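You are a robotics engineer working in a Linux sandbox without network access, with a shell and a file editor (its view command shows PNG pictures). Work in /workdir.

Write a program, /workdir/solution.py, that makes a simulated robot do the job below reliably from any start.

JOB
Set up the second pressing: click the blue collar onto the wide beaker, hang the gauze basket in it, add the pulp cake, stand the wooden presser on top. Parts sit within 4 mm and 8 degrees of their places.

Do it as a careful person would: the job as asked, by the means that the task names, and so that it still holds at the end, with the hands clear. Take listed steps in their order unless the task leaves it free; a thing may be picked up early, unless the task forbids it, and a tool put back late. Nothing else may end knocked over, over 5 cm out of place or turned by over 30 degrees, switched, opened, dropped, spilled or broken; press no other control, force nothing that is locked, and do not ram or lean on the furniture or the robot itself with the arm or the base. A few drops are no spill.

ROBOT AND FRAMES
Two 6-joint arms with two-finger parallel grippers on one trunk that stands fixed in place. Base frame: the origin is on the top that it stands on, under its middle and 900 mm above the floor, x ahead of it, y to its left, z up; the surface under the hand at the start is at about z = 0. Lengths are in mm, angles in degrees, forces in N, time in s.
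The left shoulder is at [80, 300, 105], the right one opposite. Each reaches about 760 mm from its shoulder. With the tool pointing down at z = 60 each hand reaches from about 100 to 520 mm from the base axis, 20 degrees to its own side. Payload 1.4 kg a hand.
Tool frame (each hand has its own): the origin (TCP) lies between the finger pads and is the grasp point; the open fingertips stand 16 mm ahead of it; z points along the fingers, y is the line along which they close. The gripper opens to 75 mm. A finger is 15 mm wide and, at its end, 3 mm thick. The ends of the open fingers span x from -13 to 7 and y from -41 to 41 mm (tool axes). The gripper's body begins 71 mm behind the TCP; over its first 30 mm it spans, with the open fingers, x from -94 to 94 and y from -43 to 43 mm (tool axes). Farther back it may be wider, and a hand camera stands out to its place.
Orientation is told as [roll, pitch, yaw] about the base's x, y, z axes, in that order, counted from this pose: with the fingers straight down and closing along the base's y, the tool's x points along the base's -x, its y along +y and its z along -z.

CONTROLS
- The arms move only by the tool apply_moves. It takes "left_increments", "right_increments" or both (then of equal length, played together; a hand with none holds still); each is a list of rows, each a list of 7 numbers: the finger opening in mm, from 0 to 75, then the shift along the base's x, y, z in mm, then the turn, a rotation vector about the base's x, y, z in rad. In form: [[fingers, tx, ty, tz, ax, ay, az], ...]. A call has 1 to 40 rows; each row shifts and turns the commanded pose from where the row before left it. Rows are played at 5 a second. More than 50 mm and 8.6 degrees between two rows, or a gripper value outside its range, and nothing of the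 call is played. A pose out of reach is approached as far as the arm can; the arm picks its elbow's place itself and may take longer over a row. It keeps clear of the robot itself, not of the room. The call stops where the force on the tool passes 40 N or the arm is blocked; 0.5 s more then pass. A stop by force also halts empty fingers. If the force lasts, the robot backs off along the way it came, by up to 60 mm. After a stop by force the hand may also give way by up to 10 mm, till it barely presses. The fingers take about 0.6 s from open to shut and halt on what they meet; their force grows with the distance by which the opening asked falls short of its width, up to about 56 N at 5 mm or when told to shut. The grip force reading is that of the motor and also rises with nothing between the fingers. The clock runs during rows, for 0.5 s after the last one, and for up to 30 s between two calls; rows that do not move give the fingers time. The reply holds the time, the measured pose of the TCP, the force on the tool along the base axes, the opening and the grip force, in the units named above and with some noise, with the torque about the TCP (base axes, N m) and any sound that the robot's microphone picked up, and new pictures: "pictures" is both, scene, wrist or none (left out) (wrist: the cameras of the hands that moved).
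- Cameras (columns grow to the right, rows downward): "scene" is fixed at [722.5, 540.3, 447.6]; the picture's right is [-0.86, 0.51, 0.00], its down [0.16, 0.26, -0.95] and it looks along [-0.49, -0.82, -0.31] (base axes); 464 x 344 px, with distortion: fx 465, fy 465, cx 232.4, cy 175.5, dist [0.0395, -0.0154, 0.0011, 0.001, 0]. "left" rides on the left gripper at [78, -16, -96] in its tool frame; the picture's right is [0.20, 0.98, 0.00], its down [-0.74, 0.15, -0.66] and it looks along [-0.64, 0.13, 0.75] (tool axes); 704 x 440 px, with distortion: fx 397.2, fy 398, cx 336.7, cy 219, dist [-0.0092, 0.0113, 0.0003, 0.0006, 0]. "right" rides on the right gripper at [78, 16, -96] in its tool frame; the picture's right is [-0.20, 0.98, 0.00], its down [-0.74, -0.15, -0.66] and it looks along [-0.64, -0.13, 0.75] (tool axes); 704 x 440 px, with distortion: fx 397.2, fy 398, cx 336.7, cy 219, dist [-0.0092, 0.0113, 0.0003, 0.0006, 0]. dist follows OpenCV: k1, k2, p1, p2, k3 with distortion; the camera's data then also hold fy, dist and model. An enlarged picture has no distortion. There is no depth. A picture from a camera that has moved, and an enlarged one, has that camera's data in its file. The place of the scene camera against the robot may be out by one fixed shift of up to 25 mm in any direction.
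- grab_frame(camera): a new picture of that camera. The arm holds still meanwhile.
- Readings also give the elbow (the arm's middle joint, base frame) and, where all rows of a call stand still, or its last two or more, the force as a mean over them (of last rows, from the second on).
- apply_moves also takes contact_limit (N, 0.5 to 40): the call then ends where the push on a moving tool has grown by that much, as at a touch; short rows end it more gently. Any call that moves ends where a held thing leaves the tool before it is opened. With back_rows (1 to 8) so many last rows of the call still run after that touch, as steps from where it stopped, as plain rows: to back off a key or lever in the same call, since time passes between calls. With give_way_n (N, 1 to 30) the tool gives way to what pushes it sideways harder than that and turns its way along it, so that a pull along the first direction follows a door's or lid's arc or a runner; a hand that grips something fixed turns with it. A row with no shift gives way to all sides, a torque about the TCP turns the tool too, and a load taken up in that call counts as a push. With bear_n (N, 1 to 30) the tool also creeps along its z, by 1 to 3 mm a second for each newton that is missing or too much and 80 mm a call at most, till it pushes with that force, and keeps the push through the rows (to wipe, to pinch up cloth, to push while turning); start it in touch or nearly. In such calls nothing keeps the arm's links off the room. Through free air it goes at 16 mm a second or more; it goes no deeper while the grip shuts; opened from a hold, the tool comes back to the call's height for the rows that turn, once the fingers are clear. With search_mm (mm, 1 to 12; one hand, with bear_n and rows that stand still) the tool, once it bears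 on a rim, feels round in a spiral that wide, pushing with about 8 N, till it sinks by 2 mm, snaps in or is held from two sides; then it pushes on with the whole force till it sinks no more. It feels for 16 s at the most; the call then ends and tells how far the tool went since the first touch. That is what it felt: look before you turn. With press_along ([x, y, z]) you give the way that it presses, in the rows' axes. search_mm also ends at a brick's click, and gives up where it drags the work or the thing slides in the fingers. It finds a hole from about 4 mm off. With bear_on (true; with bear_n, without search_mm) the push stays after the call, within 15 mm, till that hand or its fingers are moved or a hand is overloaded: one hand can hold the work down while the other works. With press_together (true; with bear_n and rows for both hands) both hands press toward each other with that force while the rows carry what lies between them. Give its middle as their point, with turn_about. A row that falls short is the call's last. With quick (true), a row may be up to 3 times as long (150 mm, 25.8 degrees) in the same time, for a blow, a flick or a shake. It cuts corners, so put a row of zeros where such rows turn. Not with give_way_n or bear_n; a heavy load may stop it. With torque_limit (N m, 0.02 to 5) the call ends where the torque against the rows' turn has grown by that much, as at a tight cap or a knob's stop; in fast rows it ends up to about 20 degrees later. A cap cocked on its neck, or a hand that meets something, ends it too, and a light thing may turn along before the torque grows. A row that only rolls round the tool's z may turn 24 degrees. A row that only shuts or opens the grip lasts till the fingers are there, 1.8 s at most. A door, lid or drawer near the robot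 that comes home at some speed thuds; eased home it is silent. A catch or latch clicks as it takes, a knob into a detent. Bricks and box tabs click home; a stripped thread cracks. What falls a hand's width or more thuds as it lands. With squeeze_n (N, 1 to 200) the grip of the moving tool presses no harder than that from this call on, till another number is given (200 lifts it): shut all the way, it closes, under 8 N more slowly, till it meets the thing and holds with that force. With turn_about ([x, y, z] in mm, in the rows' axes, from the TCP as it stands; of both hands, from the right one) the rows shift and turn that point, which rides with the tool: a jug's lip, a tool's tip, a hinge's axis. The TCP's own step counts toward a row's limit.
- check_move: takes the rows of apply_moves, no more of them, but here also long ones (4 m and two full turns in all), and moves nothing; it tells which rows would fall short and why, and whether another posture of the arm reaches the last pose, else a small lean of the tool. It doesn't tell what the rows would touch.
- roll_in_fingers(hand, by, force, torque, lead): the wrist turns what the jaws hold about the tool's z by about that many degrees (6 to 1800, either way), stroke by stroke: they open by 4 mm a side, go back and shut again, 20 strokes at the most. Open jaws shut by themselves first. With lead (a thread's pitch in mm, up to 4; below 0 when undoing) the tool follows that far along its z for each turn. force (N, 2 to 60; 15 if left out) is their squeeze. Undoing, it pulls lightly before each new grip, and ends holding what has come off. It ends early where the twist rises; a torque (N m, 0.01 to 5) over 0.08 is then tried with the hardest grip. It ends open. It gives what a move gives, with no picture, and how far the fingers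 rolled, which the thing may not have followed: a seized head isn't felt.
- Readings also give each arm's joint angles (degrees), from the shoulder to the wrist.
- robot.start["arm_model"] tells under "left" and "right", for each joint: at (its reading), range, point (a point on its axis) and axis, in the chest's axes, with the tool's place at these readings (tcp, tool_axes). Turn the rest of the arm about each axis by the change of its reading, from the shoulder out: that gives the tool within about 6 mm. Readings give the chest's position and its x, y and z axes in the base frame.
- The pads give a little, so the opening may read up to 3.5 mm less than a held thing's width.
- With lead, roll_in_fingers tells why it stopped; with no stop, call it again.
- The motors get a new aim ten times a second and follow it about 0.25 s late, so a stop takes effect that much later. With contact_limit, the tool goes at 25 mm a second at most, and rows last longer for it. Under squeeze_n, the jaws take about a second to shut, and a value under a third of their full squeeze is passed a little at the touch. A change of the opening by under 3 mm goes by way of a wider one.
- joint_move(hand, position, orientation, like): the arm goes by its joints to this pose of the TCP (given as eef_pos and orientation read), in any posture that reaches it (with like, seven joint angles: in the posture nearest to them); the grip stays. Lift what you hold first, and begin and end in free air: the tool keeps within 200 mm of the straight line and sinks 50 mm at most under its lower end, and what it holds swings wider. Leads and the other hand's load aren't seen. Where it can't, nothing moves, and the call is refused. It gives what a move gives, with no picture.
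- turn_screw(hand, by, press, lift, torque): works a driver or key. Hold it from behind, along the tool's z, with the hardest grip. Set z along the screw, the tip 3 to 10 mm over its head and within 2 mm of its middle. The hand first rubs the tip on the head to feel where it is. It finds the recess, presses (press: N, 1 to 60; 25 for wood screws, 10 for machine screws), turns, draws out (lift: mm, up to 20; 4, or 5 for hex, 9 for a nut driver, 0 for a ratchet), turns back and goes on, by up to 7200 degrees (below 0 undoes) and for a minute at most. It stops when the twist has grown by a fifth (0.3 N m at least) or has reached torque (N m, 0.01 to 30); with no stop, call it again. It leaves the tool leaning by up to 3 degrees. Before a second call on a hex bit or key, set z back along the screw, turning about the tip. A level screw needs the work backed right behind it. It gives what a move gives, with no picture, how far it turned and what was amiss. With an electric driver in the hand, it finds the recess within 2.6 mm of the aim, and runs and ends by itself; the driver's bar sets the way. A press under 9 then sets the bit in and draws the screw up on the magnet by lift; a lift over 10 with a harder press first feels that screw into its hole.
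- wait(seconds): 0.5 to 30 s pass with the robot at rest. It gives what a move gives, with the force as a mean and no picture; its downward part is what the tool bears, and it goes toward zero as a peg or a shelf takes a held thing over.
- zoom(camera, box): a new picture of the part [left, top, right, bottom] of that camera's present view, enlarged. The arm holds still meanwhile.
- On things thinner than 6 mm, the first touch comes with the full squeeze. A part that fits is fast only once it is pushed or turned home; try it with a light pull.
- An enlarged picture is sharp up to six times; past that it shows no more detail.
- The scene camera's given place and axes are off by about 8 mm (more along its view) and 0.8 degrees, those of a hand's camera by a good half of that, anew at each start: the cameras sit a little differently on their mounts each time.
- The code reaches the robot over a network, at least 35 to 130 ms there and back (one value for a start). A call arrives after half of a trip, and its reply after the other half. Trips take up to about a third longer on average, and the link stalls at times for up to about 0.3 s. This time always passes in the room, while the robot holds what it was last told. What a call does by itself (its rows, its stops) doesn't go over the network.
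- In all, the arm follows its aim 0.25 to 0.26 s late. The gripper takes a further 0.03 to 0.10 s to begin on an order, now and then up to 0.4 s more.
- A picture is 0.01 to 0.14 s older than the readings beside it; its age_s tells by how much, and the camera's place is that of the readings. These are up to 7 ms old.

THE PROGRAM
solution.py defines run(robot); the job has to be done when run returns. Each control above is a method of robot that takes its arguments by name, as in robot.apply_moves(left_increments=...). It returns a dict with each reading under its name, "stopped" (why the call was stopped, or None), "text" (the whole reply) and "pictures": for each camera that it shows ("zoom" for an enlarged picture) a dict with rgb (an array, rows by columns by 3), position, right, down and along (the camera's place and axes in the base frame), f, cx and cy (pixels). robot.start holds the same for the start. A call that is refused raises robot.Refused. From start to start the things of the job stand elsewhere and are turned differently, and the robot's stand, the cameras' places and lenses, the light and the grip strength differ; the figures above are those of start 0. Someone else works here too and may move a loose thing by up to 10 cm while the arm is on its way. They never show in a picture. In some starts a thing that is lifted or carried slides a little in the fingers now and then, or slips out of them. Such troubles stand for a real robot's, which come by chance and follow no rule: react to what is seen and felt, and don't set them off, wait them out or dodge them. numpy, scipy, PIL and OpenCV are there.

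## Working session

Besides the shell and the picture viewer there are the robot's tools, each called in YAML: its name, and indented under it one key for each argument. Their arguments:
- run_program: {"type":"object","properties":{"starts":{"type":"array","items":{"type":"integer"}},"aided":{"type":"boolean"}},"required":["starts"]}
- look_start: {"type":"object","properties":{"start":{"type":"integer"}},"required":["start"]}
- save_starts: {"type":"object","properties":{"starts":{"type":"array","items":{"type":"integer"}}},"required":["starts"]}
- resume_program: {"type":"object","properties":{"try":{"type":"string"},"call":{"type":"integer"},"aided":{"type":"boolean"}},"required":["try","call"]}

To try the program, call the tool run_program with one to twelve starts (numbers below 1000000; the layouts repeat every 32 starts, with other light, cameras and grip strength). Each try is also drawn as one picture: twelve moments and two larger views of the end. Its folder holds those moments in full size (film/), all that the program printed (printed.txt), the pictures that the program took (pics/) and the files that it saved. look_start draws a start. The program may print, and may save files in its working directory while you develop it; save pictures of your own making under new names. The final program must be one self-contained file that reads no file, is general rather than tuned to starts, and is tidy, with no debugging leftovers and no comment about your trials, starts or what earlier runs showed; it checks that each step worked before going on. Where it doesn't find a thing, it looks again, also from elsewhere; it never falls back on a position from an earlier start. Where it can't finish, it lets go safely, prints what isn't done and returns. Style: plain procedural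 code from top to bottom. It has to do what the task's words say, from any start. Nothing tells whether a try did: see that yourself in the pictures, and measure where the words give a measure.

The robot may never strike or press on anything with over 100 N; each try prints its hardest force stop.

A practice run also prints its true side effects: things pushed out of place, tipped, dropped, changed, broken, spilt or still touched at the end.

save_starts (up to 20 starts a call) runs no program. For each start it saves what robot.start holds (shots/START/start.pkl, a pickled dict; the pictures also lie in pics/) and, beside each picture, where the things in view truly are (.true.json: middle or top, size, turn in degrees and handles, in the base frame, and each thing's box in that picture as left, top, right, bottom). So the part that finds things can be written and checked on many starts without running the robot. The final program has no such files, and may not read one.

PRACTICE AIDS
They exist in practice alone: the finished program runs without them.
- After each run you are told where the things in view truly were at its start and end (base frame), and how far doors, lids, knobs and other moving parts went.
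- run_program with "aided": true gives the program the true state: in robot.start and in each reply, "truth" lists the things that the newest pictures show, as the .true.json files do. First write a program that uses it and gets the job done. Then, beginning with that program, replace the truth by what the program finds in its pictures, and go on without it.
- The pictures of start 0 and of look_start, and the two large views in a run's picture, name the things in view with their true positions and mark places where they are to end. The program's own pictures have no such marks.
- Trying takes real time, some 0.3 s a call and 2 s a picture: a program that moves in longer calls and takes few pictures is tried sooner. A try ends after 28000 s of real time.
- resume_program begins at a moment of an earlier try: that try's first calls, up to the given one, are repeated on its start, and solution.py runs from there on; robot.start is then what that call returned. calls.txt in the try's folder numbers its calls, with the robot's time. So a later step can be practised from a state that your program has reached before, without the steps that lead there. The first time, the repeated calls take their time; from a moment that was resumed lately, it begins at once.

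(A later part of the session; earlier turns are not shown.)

```bash
cd /workdir && cat src/30_vision.py
```

```text
# ---------------------------------------------------------------- pictures

def nominal_mount(hand):
    if hand == "right":
        return MOUNT_POSITION, MOUNT_AXES
    mirror = np.diag([1.0, -1.0, 1.0])
    return mirror @ MOUNT_POSITION, mirror @ MOUNT_AXES @ np.diag([-1.0, 1.0, 1.0])


def project(view, points, camera=None):
    """Pixels of points; those behind the camera or far outside its view land off the picture."""
    position, axes = camera or view["camera"]
    local = (points - position) @ axes
    depth = np.maximum(local[..., 2], 1.0)
    x, y = np.clip(local[..., 0] / depth, -3, 3), np.clip(local[..., 1] / depth, -3, 3)
    fx, fy, cx, cy, k1, k2, p1, p2 = view["lens"]
    r2 = x * x + y * y
    k = 1 + k1 * r2 + k2 * r2 * r2
    return np.stack([cx + fx * (x * k + 2 * p1 * x * y + p2 * (r2 + 2 * x * x)),
                     cy + fy * (y * k + 2 * p2 * x * y + p1 * (r2 + 2 * y * y))], -1)


def sample(image, pixels):
    """The image's values at these pixels, zero outside it."""
    pixels = np.asarray(pixels, np.float32)
    grid = pixels if pixels.ndim == 3 else pixels.reshape(1, -1, 2)
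    return cv2.remap(image, grid, None, cv2.INTER_LINEAR).reshape(pixels.shape[:-1])


def features(rgb):
    """Brightness and the three colours that matter, with the colour cast taken out."""
    image = rgb.astype(np.float32) + 1
    grey = image[::4, ::4].reshape(-1, 3)
    grey = grey[(np.ptp(grey, axis=1) < 0.35 * grey.max(1)) & (grey[:, 1] > 20) & (grey.max(1) < 240)]
    if len(grey) > 100:
        cast = np.median(grey / grey[:, 1:2], axis=0)
        image = np.minimum(image / cast, 256 / cast.max())  # overexposed white stays white
    red, green, blue = cv2.split(image.astype(np.float32))
    level = (red + green + blue) / 3
    light, blueness = np.sqrt(level + 10) / 5, (blue - (red + green) / 2) / (0.25 * level + 55)
    disc = cv2.getStructuringElement(cv2.MORPH_ELLIPSE, (7, 7))
    pulp = cv2.morphologyEx(light, cv2.MORPH_OPEN, disc)
    return dict(light=light, blue=blueness, steel=light - 1.5 * np.maximum(blueness - 0.3, 0),
                pulp=pulp, grain=cv2.morphologyEx(light, cv2.MORPH_CLOSE, disc) - pulp,
                wood=np.clip(2 * np.minimum(1.3 * (red - green), 1.3 * (green - blue)), -10, red - blue + 10)
                / (0.45 * level + 40),
                red=(red - green - np.abs(green - blue)) / (0.5 * level + 60))


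def paint(mask, pixels, value=0.0):
    hull = cv2.convexHull(np.round(pixels.reshape(-1, 2) * 4).astype(np.int32))
    cv2.fillConvexPoly(mask, hull, value, shift=2)


def aim_view(view, tool, mount):
    """Sets where the picture was taken from, and marks the pixels that the fingers leave free."""
    view["tool"], view["camera"] = tool, compose(tool, mount)
    free = np.ones(view["light"].shape, np.float32)
    for side in (1, -1):
        for piece in FINGER_PIECES:
            paint(free, project(view, (piece + [0, view["opening"] / 2, 0]) * [1, side, 1], mount))
    view["free"] = cv2.erode(free, np.ones((7, 7)), borderValue=0)
    return view


def hide(view, name, pose, see_inside=False):
    """A copy of the view in which this part's pixels are no longer free."""
    part, free = PARTS[name], np.ones_like(view["free"])
    rings = [project(view, place_points(pose, circle(r, z))) for r, z in part["profile"]]
    for lower, upper in zip(rings, rings[1:]):
        paint(free, np.vstack([lower, upper]))
    if see_inside or name == "collar":
        paint(free, project(view, place_points(pose, circle(*part["mouth"]))), 1.0)
    if "handle" in part:
        inner, outer, top, _ = part["handle"]
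        box = np.array([[x, y, z] for x in (inner - 18, outer) for y in (-11, 11) for z in (top - 10, top + 1)])
        paint(free, project(view, place_points(pose, box)))
    return dict(view, free=view["free"] * cv2.erode(free, np.ones((7, 7))))


def trace_edges(image, pixels, normals, kinds, reach):
    """For each pixel, the offset along its normal to the best edge within reach, and that edge's strength."""
    steps = np.arange(-np.ceil(reach) - 4, np.ceil(reach) + 4.1, 0.5)
    along = pixels[:, None] + normals[:, None] * steps[None, :, None]
    across = normals[:, None, ::-1] * [1, -1]
    along = np.clip(along, 1, np.array(image.shape[::-1]) - 2.0)
    profiles = sum(sample(image, along + k * across) for k in (-1, 0, 1)) / 3
    slope = 5.5 * gaussian_filter1d(profiles, 1.8, axis=1, order=1)
    ridge = -22 * gaussian_filter1d(profiles, 2.2, axis=1, order=2)
    kinds = kinds[:, None]
    answer = np.select([kinds == "outline", kinds == "hole", kinds == "ridge"], [-slope, slope, ridge], np.abs(slope))
    peaks = (answer >= np.roll(answer, 1, 1)) & (answer >= np.roll(answer, -1, 1)) & (np.abs(steps) <= reach)
    merit = peaks * answer / (np.abs(answer) + 0.25) * np.exp(-0.5 * (steps / reach) ** 2)
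    best = np.clip(merit.argmax(1), 1, len(steps) - 2)
    rows = np.arange(len(pixels))
    before, at, after = answer[rows, best - 1], answer[rows, best], answer[rows, best + 1]
    fine = np.clip(0.25 * (after - before) / np.maximum(2 * at - before - after, 1e-6), -0.25, 0.25)
    return steps[best] + fine, np.where(merit.max(1) > 0, at, 0.0)


def calibrate_mount(hand, views):
    """Where the camera truly sits on the hand, from the outline of the fingers in several pictures."""
    position, axes = nominal_mount(hand)
    models = []
    for view in views:
        points, tangents = [], []
        for side in (1, -1):
            corners = (FINGER_OUTLINE + [0, view["opening"] / 2, 0]) * [1, side, 1]
            for k, count in enumerate((8, 10, 1, 2, 5, 10) if view["opening"] > 45 else (8, 10)):
                points += [corners[k] + (i + 0.5) / count * (corners[k + 1] - corners[k]) for i in range(count)]
                tangents += [unit(corners[k + 1] - corners[k])] * count
        models.append((view, np.array(points), np.array(tangents)))

    shifts = np.mgrid[-14:15, -14:15, -14:15].reshape(3, -1).T
    score = 0
    for view, points, _ in models:
        light = cv2.GaussianBlur(view["light"], (0, 0), 0.8)
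        edges = np.minimum(np.hypot(cv2.Sobel(light, -1, 1, 0), cv2.Sobel(light, -1, 0, 1)), 0.6)
        edges = cv2.GaussianBlur(edges, (0, 0), 1.5)
        for point in points[points[:, 2] > -20]:
            score = score + sample(edges, project(view, point - shifts, (position, axes)))

    def mount(x):
        return position + x[:3], rotation(x[3:] / 100) @ axes

    x = np.r_[shifts[np.argmax(score)], 0.0, 0.0, 0.0]
    for reach in (6, 4, 3, 2, 2):
        normal_matrix, gradient = np.diag([0, 0, 0, 9.0, 9.0, 9.0]), -9 * np.r_[0, 0, 0, x[3:]]
        for view, points, tangents in models:
            pixels = project(view, points, mount(x))
            normals = unit(project(view, points + 0.1 * tangents, mount(x)) - pixels)[:, ::-1] * [1, -1]
            offset, strength = trace_edges(view["light"], pixels, normals, np.array(["step"] * len(points)), reach)
            slopes = np.stack([((project(view, points, mount(x + d)) - pixels) * normals).sum(1) / 0.01
                               for d in 0.01 * np.eye(6)], 1)
            weight = np.minimum(strength / 0.15, 1) / (1 + (4 * offset / reach) ** 2)
            normal_matrix += slopes.T @ (weight[:, None] * slopes)
            gradient += slopes.T @ (weight * offset)
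        x = x + np.linalg.solve(normal_matrix + 0.01 * np.eye(6), gradient)
    return mount(x)


# ---------------------------------------------------------------- finding parts

def visible_rings(view, name, pose):
    """Points of the part's rings that make an edge in this view: place, outward direction and kind."""
    part = PARTS[name]
    eye = pose[1].T @ (view["camera"][0] - pose[0])
    corners = np.array(part["profile"], float)
    solid = np.vstack([np.linspace(a, b, 2 + int(abs(b[1] - a[1]) / 3)) for a, b in zip(corners, corners[1:])])
    holes = np.array([ring[:2] for ring in part["rings"] if ring[2] == "hole"])
    points, kinds = [], []
    for radius, height, kind in part["rings"]:
        ring = circle(radius, height, int(30 + 1.3 * radius))
        others = holes if kind == "hole" else solid[solid[:, 1] > height + 1] if kind == "step" else solid
        share = (others[:, 1] - eye[2]) / (height - eye[2])
        beyond = np.linalg.norm(eye[:2] + share[:, None, None] * (ring - eye)[:, :2], axis=2) - others[:, :1]
        if kind != "ridge":
            ring = ring[(beyond.max(0) < 0.05) if kind == "hole" else (beyond.min(0) > -0.05)]
        points.append(ring)
        kinds += [kind] * len(ring)
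    points = np.vstack(points)
    return points, unit(points * [1, 1, 0]), np.array(kinds)


def fit_part(view, name, pose, doubt, reach=7.0):
    """Draws the part's rings onto the picture's edges.

    The given pose is the first guess, good to doubt = (mm of height, degrees of tilt).
    Returns the pose, the share of its edges that are in view, and the share of those that were found.
    """
    part = PARTS[name]
    pivot, hinges = part["search"][0] * UP, swing(UP, pose[1][:, 2])[:, :2]
    prior = np.diag(1 / np.array([30, 30, doubt[0], np.radians(doubt[1]), np.radians(doubt[1])]) ** 2)

    def posed(x):
        axes = rotation(hinges @ x[3:]) @ pose[1]
        return pose[0] + x[:3] + (pose[1] - axes) @ pivot, axes

    x = np.zeros(5)
    for width in np.r_[np.geomspace(reach, 2, 5), 2]:
        points, outward, kinds = visible_rings(view, name, posed(x))
        pixels = project(view, place_points(posed(x), points))
        free = sample(view["free"], pixels) > 0.9
        if free.sum() < 12:
            return dict(name=name, pose=pose, seen=0.0, support=0.0)
        points, outward, kinds, pixels = points[free], outward[free], kinds[free], pixels[free]
        tangents = project(view, place_points(posed(x), points + 0.1 * np.cross(UP, outward))) - pixels
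        normals = unit(tangents)[:, ::-1] * [1, -1]
        normals *= np.sign(((project(view, place_points(posed(x), points + 0.1 * outward)) - pixels)
                            * normals).sum(1) + 1e-9)[:, None]
        offset, strength = trace_edges(view[part["feature"]], pixels, normals, kinds, width)
        slopes = np.stack([((project(view, place_points(posed(x + d), points)) - pixels) * normals).sum(1) / d.sum()
                           for d in np.diag([0.01, 0.01, 0.01, 1e-4, 1e-4])], 1)
        rough = 0.5 + (name == "cake") * 250 / np.linalg.norm(view["camera"][0] - pose[0])
        step = np.zeros(5)
        for _ in range(4):
            miss = offset - slopes @ step
            weight = np.minimum(strength / 0.15, 1) / (1 + (miss / max(width / 3, rough)) ** 2) ** 2 / (2 * rough) ** 2
            information = slopes.T @ (weight[:, None] * slopes)
            step = np.linalg.solve(information + prior, slopes.T @ (weight * offset) - prior @ x)
        x = x + step
    found = (np.abs(offset - slopes @ step) < 0.4 + rough) * np.clip(strength / 0.12, 0, 1)
    return dict(name=name, pose=posed(x), seen=free.mean(), support=found.mean(), information=information)


def spot_circles(view, name, around, span, height_doubt, count):
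    """Places near `around` where the picture shows the part's circles, the clearest first.

    Each comes twice: at the expected height, and at the height that the circles' size suggests.
    """
    height, radii = PARTS[name]["search"]
    step = max(np.clip((view["camera"][0][2] - around[2] - height) / 250, 0.7, 1.5), radii[0] / 45)
    ticks = np.arange(-span - radii[0], span + radii[0], step)
    grid = np.stack([*np.meshgrid(ticks, ticks), np.zeros((len(ticks),) * 2)], -1)
    pixels = project(view, around + grid + height * UP)
    flat = cv2.GaussianBlur(sample(view[PARTS[name]["feature"]], pixels), (0, 0), 0.8)
    gx, gy = cv2.Sobel(flat, -1, 1, 0), cv2.Sobel(flat, -1, 0, 1)
    damping = cv2.erode(sample(view["free"], pixels), np.ones((3, 3))) / (gx * gx + gy * gy + 0.15)
    cosine, sine = (gx * gx - gy * gy) * damping, 2 * gx * gy * damping
    half = int(1.1 * radii[0] / step) + 4
    ky, kx = np.mgrid[-half:half + 1, -half:half + 1] * step
    twice = 2 * np.arctan2(ky, kx)
    scores = []
    scales = 1 + np.linspace(-1, 1, 5) * min(0.08, height_doubt / 80)
    for scale in scales:
        band = sum(np.exp(-0.5 * ((np.hypot(kx, ky) - scale * r) / (1.2 * step)) ** 2) for r in radii)
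        band /= band.sum()
        scores.append(sum(cv2.filter2D(image, -1, (band * wave).astype(np.float32), borderType=cv2.BORDER_CONSTANT)
                          for image, wave in ((cosine, np.cos(twice)), (sine, np.sin(twice)))))
    score = np.max(scores, 0) * (np.linalg.norm(grid, axis=2) < span)
    peaks = np.argwhere((score == maximum_filter(score, int(12 / step))) & (score > 0.1))
    places = []
    for row, column in sorted(peaks, key=lambda peak: -score[tuple(peak)])[:count]:
        scale = scales[np.argmax([s[row, column] for s in scores])]
        eye = view["camera"][0]
        places.append([eye + (around + grid[row, column] + height * UP - eye) / k - height * UP for k in {1.0, scale}])
    return places


def surface(view, feature, pose, radii, height):
    """The feature's values where level circles on a part are in view."""
    pixels = project(view, place_points(pose, np.vstack([circle(r, height, 36) for r in radii])))
    values = sample(view[feature], pixels)[sample(view["free"], pixels) > 0.9]
    return values if len(values) > 5 else np.zeros(1)


def find_handle(view, name, pose):
    """The pose turned so that its x points along the part's handle; None if the handle doesn't show."""
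    inner, outer, height, colour = PARTS[name]["handle"]
    angles = np.arange(0, 360, 2.0)
    along, across = direction(angles)[:, None], direction(angles + 90)[:, None]
    spine = along * np.linspace(inner + 4, outer - 8, 12)[:, None] + height * UP
    shares = []
    for offsets in ((-6, 0, 6), (-24, 24)):
        pixels = project(view, place_points(pose, np.concatenate([spine + k * across for k in offsets], 1)))
        free = sample(view["free"], pixels) > 0.9
        shares.append(((sample(view[colour], pixels) > 0.5) & free).sum(1) / np.maximum(free.sum(1), 12))
    score = gaussian_filter1d(shares[0] - shares[1], 1, mode="wrap")
    return (pose[0], pose[1] @ about_z(angles[score.argmax()])) if score.max() > 0.55 else None


def looks_right(view, name, pose):
    """Whether the inside of a fitted outline has the part's colour."""
    if name == "collar":
        return np.mean(surface(view, "blue", pose, (46, 52, 58), 15) > 0.45) > 0.7
    if name == "presser":
        return np.mean(surface(view, "wood", pose, (10, 20, 27), 15) > 0.25) > 0.7
    if name == "cake":
        light, grain, blue = (surface(view, key, pose, (4, 11, 18), 26) for key in ("light", "grain", "blue"))
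        return np.median(light) > (1.6 if pose[0][2] > 30 else 2.1) and grain.mean() < 0.1 and np.median(np.abs(blue)) < 0.22
    return True


def detect(view, name, around, span, doubt=(8.0, 3.0), count=4):
    """All good sightings of a standing part with its foot near `around`, the best first."""
    sightings = []
    for places in spot_circles(view, name, around, span, doubt[0], count) + [[around]]:
        fit = max((fit_part(view, name, (place, np.eye(3)), doubt) for place in places), key=lambda fit: fit["support"])
        if fit["seen"] < 0.3 or fit["support"] < 0.5 or not looks_right(view, name, fit["pose"]):
            continue
        turned = find_handle(view, name, fit["pose"]) if "handle" in PARTS[name] else None
        fit.update(pose=turned or fit["pose"], handle=turned is not None)
        fit["score"] = fit["support"] * min(1.0, 0.3 + fit["seen"]) + 0.2 * fit["handle"]
        sightings.append(fit)
    return sorted(sightings, key=lambda fit: -fit["score"])


def tipped_pose(guess):
    """The pose of the basket on its side; the guess gives its foot's x and y, its mouth's heading and its handle's side."""
    axes = about_z(guess[2]) @ rotation([0, np.radians(TIPPED), 0]) @ about_z(guess[3] * HANDLE_ROLL)
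    return np.array([guess[0], guess[1], 35.4]), axes


def match_tipped(view, guesses):
    """How well a picture shows the gauze and the red handle of the basket on its side, for each guess; 1 at best."""
    def top_of_wall(*heights):
        return np.vstack([circle(38, height, 24)[8:17] for height in heights])

    def along_handle(radii, *heights):
        return np.array([radius * direction(HANDLE_ROLL) + height * UP for radius in radii for height in heights])

    def share(feature, points):
        x, y, toward, side = guesses.T[..., None]
        ahead, across, height = place_points(tipped_pose(np.zeros(4)), np.vstack(points)).T[..., None]
        pixels = project(view, np.stack([x, y, 0 * x], -1) + ahead * direction(toward)
                         + across * direction(toward + 90 * side) + height * UP)
        return (np.clip(sample(view[feature], pixels) / 0.6, 0, 1) * sample(view["free"], pixels)).mean(1)

    beside_wall = [[0, y, z] for y in (-46, 46) for z in (8, 16, 24, 32)]
    gauze = share("grain", [top_of_wall(5, 20, 37)]) - share("grain", [top_of_wall(-6, 50), beside_wall])
    handle = (share("red", [along_handle(range(62, 115, 10), 49, 55)])
              - share("red", [along_handle((50, 125), 49, 55), along_handle((65, 110), 41, 63)]))
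    return np.maximum(gauze, 0) * handle


def spot_tipped(view):
    """The score and the pose of the best match for the basket on its side, tried from everything that is red."""
    ahead, across, height = place_points(tipped_pose([0, 0, 0, 1]), np.array([87, 0, 52]))
    ticks = np.arange(-380, 380, 5.0)
    grid = np.stack(np.meshgrid(ticks + view["camera"][0][0], ticks + view["camera"][0][1], height), -1)[:, :, 0]
    pixels = project(view, grid)
    reds = grid[sample(view["red"], pixels) * sample(view["free"], pixels) > 0.5]
    guesses = np.array([[*(red - ahead * direction(toward) - across * direction(toward + 90 * side))[:2], toward, side]
                        for red in reds[::1 + len(reds) // 150] for toward in YAWS for side in (1, -1)] + [[0, 0, 0, 1]])
    random = np.random.default_rng(0)
    for spread in (5, 3, 1.5, 0.7):
        best = guesses[np.argsort(-match_tipped(view, guesses))[:20]]
        guesses = np.vstack([best, best.repeat(100, 0) + spread * random.normal(size=(100 * len(best), 4)) * [1, 1, 1, 0]])
    return match_tipped(view, best[:1])[0], tipped_pose(best[0])
```

```bash
cd /workdir && cat src/40_world.py src/50_plan.py
```

```text
# ---------------------------------------------------------------- keeping track of the counter

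def take_view(arm):
    """A new picture from this hand, with the fingers marked in it."""
    picture = play(arm, [np.zeros(6)], pictures="wrist")["pictures"][arm.hand]
    view = dict(features(picture["rgb"]), arm=arm, q=arm.q, opening=arm.opening,
                lens=(picture["f"], picture["fy"], picture["cx"], picture["cy"], *picture["dist"][:4]))
    arm.lens = view["lens"]
    return aim_view(view, tool_pose(arm), arm.mount)


def level(pose, height=None):
    """The pose stood upright, at the given height or its own."""
    return np.r_[pose[0][:2], pose[0][2] if height is None else height], about_z(heading(pose[1][:, 0]))


def record(cell, view, fit):
    """Keeps a sighting of a part that stands on the counter."""
    rough = {"cake": 5.0, "presser": 2.5}.get(fit["name"], 1.0)
    spread = (np.linalg.inv(fit["information"] + np.diag([1e-4, 1e-4, 1e-4, 10, 10]))
              + np.diag(np.square(rough * np.array([1, 1, 1, 0.015, 0.015]))))
    height, local = PARTS[fit["name"]]["search"][0], compose(invert(view["tool"]), fit["pose"])
    cell.sightings.append(dict(
        arm=view["arm"], q=view["q"], stand=(fit["name"], cell.moves[fit["name"]]), foot=fit["pose"][0], height=height,
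        local=np.c_[place_points(local, height * UP), local[1][:, 2]], weight=np.linalg.cholesky(np.linalg.inv(spread)).T))


def calibrate(cell):
    """Finds the arms' errors under which all sightings agree with parts that stand level on the counter."""
    stands = sorted({sighting["stand"] for sighting in cell.sightings})
    groups = []
    for arm in cell.arms:
        own = [sighting for sighting in cell.sightings if sighting["arm"] is arm]
        groups.append({key: np.array([sighting[key] for sighting in own]) for key in ("q", "height", "local", "weight")})
        groups[-1]["index"] = [stands.index(sighting["stand"]) for sighting in own]

    def misfit(x):
        misses = [x[:24]]
        for arm, scaled, group in zip(cell.arms, x[:24].reshape(2, 12), groups):
            set_errors(arm, ERROR_MEAN + ERROR_SPREAD * scaled)
            if group["index"]:
                position, axes = tool_pose(arm, group["q"])
                middle, axis = np.moveaxis(axes @ group["local"], 2, 0)
                expected = np.c_[x[24:].reshape(-1, 2)[group["index"]], group["height"]]
                miss = np.c_[position + middle - expected, np.cross(UP, axis)[:, :2]]
                misses.append((group["weight"] @ miss[..., None]).ravel())
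        return np.concatenate(misses)

    feet = {sighting["stand"]: sighting["foot"] for sighting in cell.sightings}
    x = np.concatenate([(arm.errors - ERROR_MEAN) / ERROR_SPREAD for arm in cell.arms]
                       + [feet[stand][:2] for stand in stands])
    for loss in ("linear", "soft_l1"):
        x = least_squares(misfit, x, loss=loss, f_scale=1.5, max_nfev=40).x
    misfit(x)
    for (name, moves), place in zip(stands, x[24:].reshape(-1, 2)):
        if moves == cell.moves[name]:
            cell.poses[name] = np.r_[place, 0.0], cell.poses[name][1]


def radius_of(name):
    return max(radius for radius, _ in PARTS[name]["profile"])


def height_of(name):
    return PARTS[name]["profile"][-1][1]


def set_pose(cell, name, pose):
    """Notes where a part is; whatever is stacked with it goes along."""
    cell.poses[name] = pose
    for other in cell.stack * (name in cell.stack):
        cell.poses[other] = np.r_[pose[0][:2], cell.poses[other][0][2]], cell.poses[other][1]
    cell.lost.discard(name)


def convincing(cell, fit, height, leeway):
    """Whether a sighting is clear, at the expected height, and near the other parts but not where one stands."""
    name, foot, least = fit["name"], fit["pose"][0], 0.7
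    others = {other: pose[0] for other, pose in cell.poses.items() if other != name and other not in cell.lost}
    if height < 20:
        if any(apart(place, foot) < radius_of(name) + radius_of(other) - 25 for other, place in others.items()):
            return False
        if others and name in (*STEPS, "beaker") and apart(np.mean([*others.values()], 0), foot) > WORK_RADIUS:
            return False
        if name == "cake" and any(apart(pose[0], foot) < 25 for _, pose in cell.clutter):  # the bottom of a tumbler
            return False
        if name == "basket":  # steel bowls look much the same, and its handle may point at one
            least, leeway = (0.95, leeway) if fit["handle"] else (0.85, 12)
    return fit["score"] > least and abs(foot[2] - height) < leeway


def past_stack(cell, view, name):
    """The view without the stack, which may stand in front of a part on the counter."""
    for other in cell.stack:
        if name not in cell.stack and other not in cell.lost:
            view = hide(view, other, cell.poses[other])
    return view


def sightings_in(cell, name, views, height, leeway):
    """All clear sightings of a part in these pictures, each with its view."""
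    found = []
    for view in views:
        aim_view(view, tool_pose(view["arm"], view["q"]), view["arm"].mount)
        fits = detect(past_stack(cell, view, name), name, np.r_[view["camera"][0][:2], height], 380, count=5)
        found += [(view, fit) for fit in fits if convincing(cell, fit, height, leeway)]
    return found


def search(cell, name, views):
    """Looks for a part all over these pictures, and takes the place that most of them agree on."""
    height = cell.poses[name][0][2] if name in cell.stack[1:] else 0
    leeway = {"beaker": 14, "cake": 25, "basket": 30}.get(name, 45)
    found = sightings_in(cell, name, views, height, leeway)
    groups = [[(view, fit) for view, fit in found if apart(fit["pose"][0], centre["pose"][0]) < 1.5 * leeway]
              for _, centre in found]
    if not groups:
        return
    best = max(groups, key=lambda group: sum(fit["score"] - 0.4 - abs(fit["pose"][0][2] - height) / leeway / 3
                                             for _, fit in group))
    clearest = max((fit for _, fit in best), key=lambda fit: fit["score"] + fit["handle"])
    set_pose(cell, name, level(clearest["pose"], height))
    cell.moves[name] += 1
    if height == 0:
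        for view, fit in best:
            record(cell, view, fit)
        calibrate(cell)


def find_clutter(cell, views):
    """Notes everything that may be one of the tall things on the counter."""
    cell.clutter = []
    for name in CLUTTER:
        for view, fit in sightings_in(cell, name, views, 0, 20):
            if name == "pot" and not fit["handle"]:
                continue
            rim = project(view, place_points(fit["pose"], circle(*PARTS[name]["rings"][0][:2])))
            if any(sample(hide(view, *part)["free"], rim).mean() < 0.4 * fit["seen"] for part in cell.poses.items()):
                continue  # it is the rim of a known part
            top = place_points(fit["pose"], height_of(name) * UP)
            ray = top - view["camera"][0]
            cell.clutter.append((name, level((top + ray * (height_of(name) - top[2]) / ray[2], fit["pose"][1]), 0)))


def views_from(arm, postures):
    views = []
    arm.grip = 0
    for q in postures:
        travel(arm, q)
        views.append(take_view(arm))
    travel(arm, PARKED)
    return views


def search_for_lost(cell, views):
    """Searches for the parts, the most distinct ones first: each one found helps to tell the next from its likes."""
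    for name in ("collar", "presser", "basket", "beaker"):
        if name in cell.lost:
            search(cell, name, views)
    find_clutter(cell, views)
    if "cake" in cell.lost:
        search(cell, "cake", views)


def survey(cell):
    """Finds the cameras' true places, the parts, and the arms' errors."""
    views = []
    for arm in cell.arms:
        glide(arm, (tool_pose(arm)[0] + [-30, 0, 90], rotation([0, -0.26, 0]) @ TOOL_DOWN), 20)
        travel(arm, FIRST_LOOK)
        own = [take_view(arm)] + views_from(arm, SURVEY)
        arm.mount = calibrate_mount(arm.hand, own)
        views += own
    search_for_lost(cell, views)
    for arm in sorted(cell.arms, key=lambda arm: arm.hand != "right"):
        if cell.lost:
            views += views_from(arm, WIDER_SURVEY)
            search_for_lost(cell, views)


# ---------------------------------------------------------------- planning

def finger_points(opening, spacing=14):
    """Points on the fingers, in the tool frame."""
    heights, backs, thicknesses = np.array([(-53, -75, 24), (-35, -48, 16), (-14, -29, 6.7), (16.5, -5, 2.5)]).T
    return np.array([[x, side * (opening / 2 + y), z] for side in (1, -1) for z in np.arange(16.5, -54, -spacing)
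                     for x in np.linspace(7.5, np.interp(z, heights, backs), 3)
                     for y in (0, np.interp(z, heights, thicknesses))])


def body_points():
    """Points on the gripper's body, its camera and the fingers' carriages, in the tool frame."""
    return np.array([[x, y, -71] for x in np.linspace(-94, 94, 9) for y in (-43, -15, 15, 43)]
                    + [[94, y, -110] for y in (-43, 0, 43)]
                    + [[x, y, -53] for x in (-94, -65) for y in np.linspace(-60, 60, 7)])


def part_points(name):
    """Points round the part's body, and along its handle."""
    body = np.vstack([circle(radius, height, 6 + int(radius / 4)) for radius, height in PARTS[name]["profile"]])
    if "handle" not in PARTS[name]:
        return body, body[:1]
    inner, outer, top, _ = PARTS[name]["handle"]
    return body, np.array([[x, y, top - 10] for x in np.linspace(inner, outer, 5) for y in (-10, 10)])


def carried_points(arm):
    """Points on the hand and on its load, in the tool frame."""
    points = [finger_points(arm.opening if arm.load else arm.grip), body_points()]
    if arm.load:
        points.append(place_points(arm.load[1], np.vstack(part_points(arm.load[0]))))
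    return np.vstack(points)


def safe_height(cell):
    return max([CLEAR] + [pose[0][2] + height_of(name) + 15 for name, pose in cell.poses.items()])


def obstacles(cell, arm, poses, beside=None):
    """Upright cylinders (x, y, radius, top) round the robot and the things; of those at `beside`, only the handles."""
    cylinders = [[-20, 0, 40, 900]]
    for other in cell.arms:
        cylinders.append([*other.points[0][:2], 50, 150])
        if other is not arm:
            cylinders.append([*tool_pose(other, PARKED)[0][:2] - [60, 0], 90, 900])
    for name, pose in [*poses.items(), *cell.clutter]:
        if beside is None or apart(pose[0], beside) > 30:
            cylinders.append([*pose[0][:2], radius_of(name), pose[0][2] + height_of(name)])
        if "handle" in PARTS[name]:
            inner, outer, top, _ = PARTS[name]["handle"]
            spine = np.linspace([inner, 0, top], [outer - 8, 0, top], int((outer - inner) / 12))
            cylinders += [[x, y, 12, z + 1] for x, y, z in place_points(pose, spine)]
    return np.array(cylinders)


def spread_points(poses, points):
    return poses[0][..., None, :] + points @ np.swapaxes(poses[1], -1, -2)


def clearance(points, cylinders):
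    """The least distance from each set of points to the cylinders."""
    return np.min([np.maximum(np.hypot(points[..., 0] - x, points[..., 1] - y) - radius, points[..., 2] - top).min(-1)
                   for x, y, radius, top in cylinders], 0)


def crowding(gap, wanted=25):
    return np.maximum(0, 1 - gap / wanted) ** 2 * 20 + 100 * (gap < 3)


def overreach(points):
    """How far each set of points on the gripper's body goes toward things whose places aren't known."""
    return np.maximum(0, points[..., 0].max(-1) - FAR_SIDE) / 3 + np.maximum(0, LOW_DISHES - points[..., 2].min(-1)) / 3


def grasp_pose(name, foot, yaw, pitch, side):
    """The tool's pose on a part with its foot at `foot`: heading `yaw`, fingers leaning ahead by `pitch`."""
    radius, height = STEPS[name]["pinch"]
    axes = about_z(yaw) @ rotation([0, -np.radians(pitch), 0]) @ TOOL_DOWN
    return foot + side * radius * axes[:, 1] + height * UP - STEPS[name]["depth"] * axes[:, 2], axes


def hover_height(name):
    """How far over its grasp the hand has a last look at a part."""
    return height_of(name) - STEPS[name]["pinch"][1] - STEPS[name]["depth"] + 32


def strain(arm, q):
    """How near these postures come to the joints' limits, the arm's own base and the mast."""
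    margin = np.minimum(q - arm.low, arm.high - q).min(-1)
    return np.maximum(0, 6 - margin) + 2 * np.maximum(0, q[..., 2] - 128) + 2 * np.maximum(0, q[..., 0] - 74)


def end_costs(arm, name, foot, lift, pitch, side, yaws=YAWS):
    """For each heading: the grasp pose at this foot, the postures above it and just under it, and their cost."""
    poses = tuple(map(np.array, zip(*(grasp_pose(name, foot, yaw, pitch, side) for yaw in yaws))))
    low, low_miss = solve(arm, raised(poses, -5))
    high, high_miss = solve(arm, raised(poses, lift), low)
    outward = poses[0] - arm.points[0]
    askew = (yaws - heading(outward) + 180) % 360 - 180
    cost = (20 * (low_miss + high_miss) + np.maximum(strain(arm, low), strain(arm, high)) + (askew / 45) ** 2
            + np.maximum(0, np.hypot(outward[:, 0], outward[:, 1]) - 280) / 40)
    return poses, np.stack([high, low], 1), cost


def best_in_reach(options):
    """The cheapest option whose ways are all clear of the robot itself, with the fingers as they are now."""
    options, clear = sorted(options, key=lambda option: option.cost), {}

    def is_clear(arm, way):
        if way.tobytes() not in clear:
            clear[way.tobytes()] = len(clear) < 60 and can_reach(arm, way)
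        return clear[way.tobytes()]

    return next((option for option in options if all(is_clear(option.arm, way) for way in option.ways)), options[0])


def plan_transfer(cell, name, held=None):
    """The hand, the grasp and the heading at the far end that reach best and keep the most room.

    With `held`, the plan by which the part was picked up, only the far end is chosen anew.
    """
    step, start = STEPS[name], held.start if held else cell.poses[name]
    base = cell.poses[step["onto"]][0]
    lowest = step["seat"] + 20 * (name == "cake")
    others = {other: pose for other, pose in cell.poses.items() if other != name}
    waiting = np.array([[*pose[0][:2], 30, 200] for other, pose in others.items() if other not in cell.stack]
                       + [[0, 0, 0, 0]])
    fingers, body = finger_points(step["opening"]), body_points()
    turns = (np.arange(len(YAWS)) - np.arange(len(YAWS))[:, None]) % len(YAWS)
    handles = spread_points((base + lowest * UP, np.array([about_z(turn + 180) @ start[1] for turn in YAWS])),
                            part_points(name)[1])
    grasps = [(held.arm, held.side, held.pitch)] if held else [
        (arm, side, pitch) for arm in cell.arms for side in (1, -1)[:1 + (step["pinch"][0] > 0)] for pitch in PITCHES]
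    options = []
    for arm, side, pitch in grasps:
        at_start, at_end = obstacles(cell, arm, cell.poses, start[0]), obstacles(cell, arm, others, base)
        picks, pick_ways, pick_cost = end_costs(arm, name, start[0], hover_height(name), pitch, side)
        puts, put_ways, put_cost = end_costs(arm, name, base + lowest * UP, step["entry"] - lowest + 20, pitch, side)
        pick_cost += crowding(clearance(spread_points(picks, np.vstack([fingers, body])), at_start))
        pick_cost += overreach(spread_points(picks, body))
        put_cost += crowding(clearance(spread_points(puts, body), at_end))
        put_cost += crowding(clearance(spread_points(puts, fingers), at_end), 12)
        handle_cost = crowding(clearance(handles, at_end)) + crowding(clearance(handles, waiting), 90) / 2
        if held:
            pick_cost = np.where(YAWS == held.pick_yaw, 0, np.inf)
        cost = pick_cost[:, None] + put_cost + handle_cost[turns] * ("handle" in PARTS[name])
        for first, last in zip(*np.unravel_index(np.argsort(cost, None)[:24], cost.shape)):
            options.append(SimpleNamespace(
                cost=cost[first, last] + ((pitch - step["pitch"]) / 8) ** 2, arm=arm, name=name, start=start, base=base,
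                side=side, pitch=pitch, pick_yaw=YAWS[first], put_yaw=YAWS[last],
                ways=[put_ways[last]] if held else [pick_ways[first], put_ways[last]]))
    return best_in_reach(options)


def plan_touch(cell, name, spot, yaws):
    """The hand and its axes with which the fingertips best reach a spot at this part from above."""
    options = []
    for arm in cell.arms:
        around = obstacles(cell, arm, cell.poses, cell.poses[name][0])
        for pitch in PITCHES:
            poses, ways, costs = end_costs(arm, "cake", spot - 11 * UP, 45, pitch, 1, yaws)
            costs += crowding(clearance(spread_points(poses, body_points()), obstacles(cell, arm, cell.poses)))
            costs += crowding(clearance(spread_points(poses, finger_points(arm.grip)), around), 12)
            options += [SimpleNamespace(cost=cost + ((pitch - 15) / 3) ** 2, arm=arm, axes=axes, ways=[way])
                        for cost, axes, way in zip(costs, poses[1], ways)]
    return best_in_reach(options)


def free_pixels(arm):
    """Which pixels of the hand's camera the fingers and their load leave free."""
    view = dict(light=np.empty((440, 704)), lens=arm.lens, opening=arm.grip if arm.load is None else arm.opening)
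    aim_view(view, (np.zeros(3), np.eye(3)), arm.mount)
    return hide(view, *arm.load) if arm.load else view


def viewpoint(cell, arm, name, near, earlier, steep):
    """The posture closest to `near` that is above everything and shows the whole of the part.

    It keeps away from earlier ones, and shows more of the surroundings the more there are of those.
    """
    scatter = np.array([14, 14, 16, 14, 10, 22])
    q = np.clip(near + np.random.default_rng(len(earlier)).normal(size=(6000, 6)) * scatter, arm.low, arm.high)
    tools = tool_pose(arm, q)
    view, pose, (height, radii) = free_pixels(arm), cell.poses[name], PARTS[name]["search"]
    margins = (0, 12) if steep else (0, 12 + 40 * len(earlier))
    ring = np.vstack([place_points(pose, circle(radii[0] + margin, height, 18)) for margin in margins])
    if "handle" in PARTS[name] and name not in cell.stack:
        ring = np.vstack([ring, place_points(pose, part_points(name)[1])])
    shown = sample(view["free"], project(view, (ring - tools[0][:, None]) @ tools[1]))
    eyes = spread_points(tools, arm.mount[0][None])
    if pose[0][2] < 20 and name not in cell.stack:
        crossings = ring + (eyes - ring) * (85 - ring[:, 2:]) / (eyes - ring)[..., 2:]  # at the height of the stack's top
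        shown *= np.minimum(*(apart(p, cell.poses["beaker"][0]) for p in (crossings, (crossings + ring) / 2))) > 60
    rays = place_points(pose, height * UP) - eyes[:, 0]
    distance = np.linalg.norm(rays, axis=1)
    cost = np.square((q - near) / scatter).sum(1) / 4 + 14 * (1 - shown.mean(1)) + distance / 60 + strain(arm, q) / 3
    cost += steep * np.degrees(np.arccos(-rays[:, 2] / distance)) / 3
    for posture in earlier:
        cost += 6 * np.exp(-np.square((q - posture) / scatter).sum(1) / 4)
    points = spread_points(tools, carried_points(arm))
    cost += 2 * np.maximum(0, safe_height(cell) - points[..., 2].min(1)) + overreach(points)
    best = np.argsort(cost)[:150]
    best = best[np.argsort(cost[best] + crowding(clearance(points[best], obstacles(cell, arm, cell.poses))))]
    return next((posture for posture in q[best[:12]] if can_reach(arm, [posture])), q[best[0]])
```

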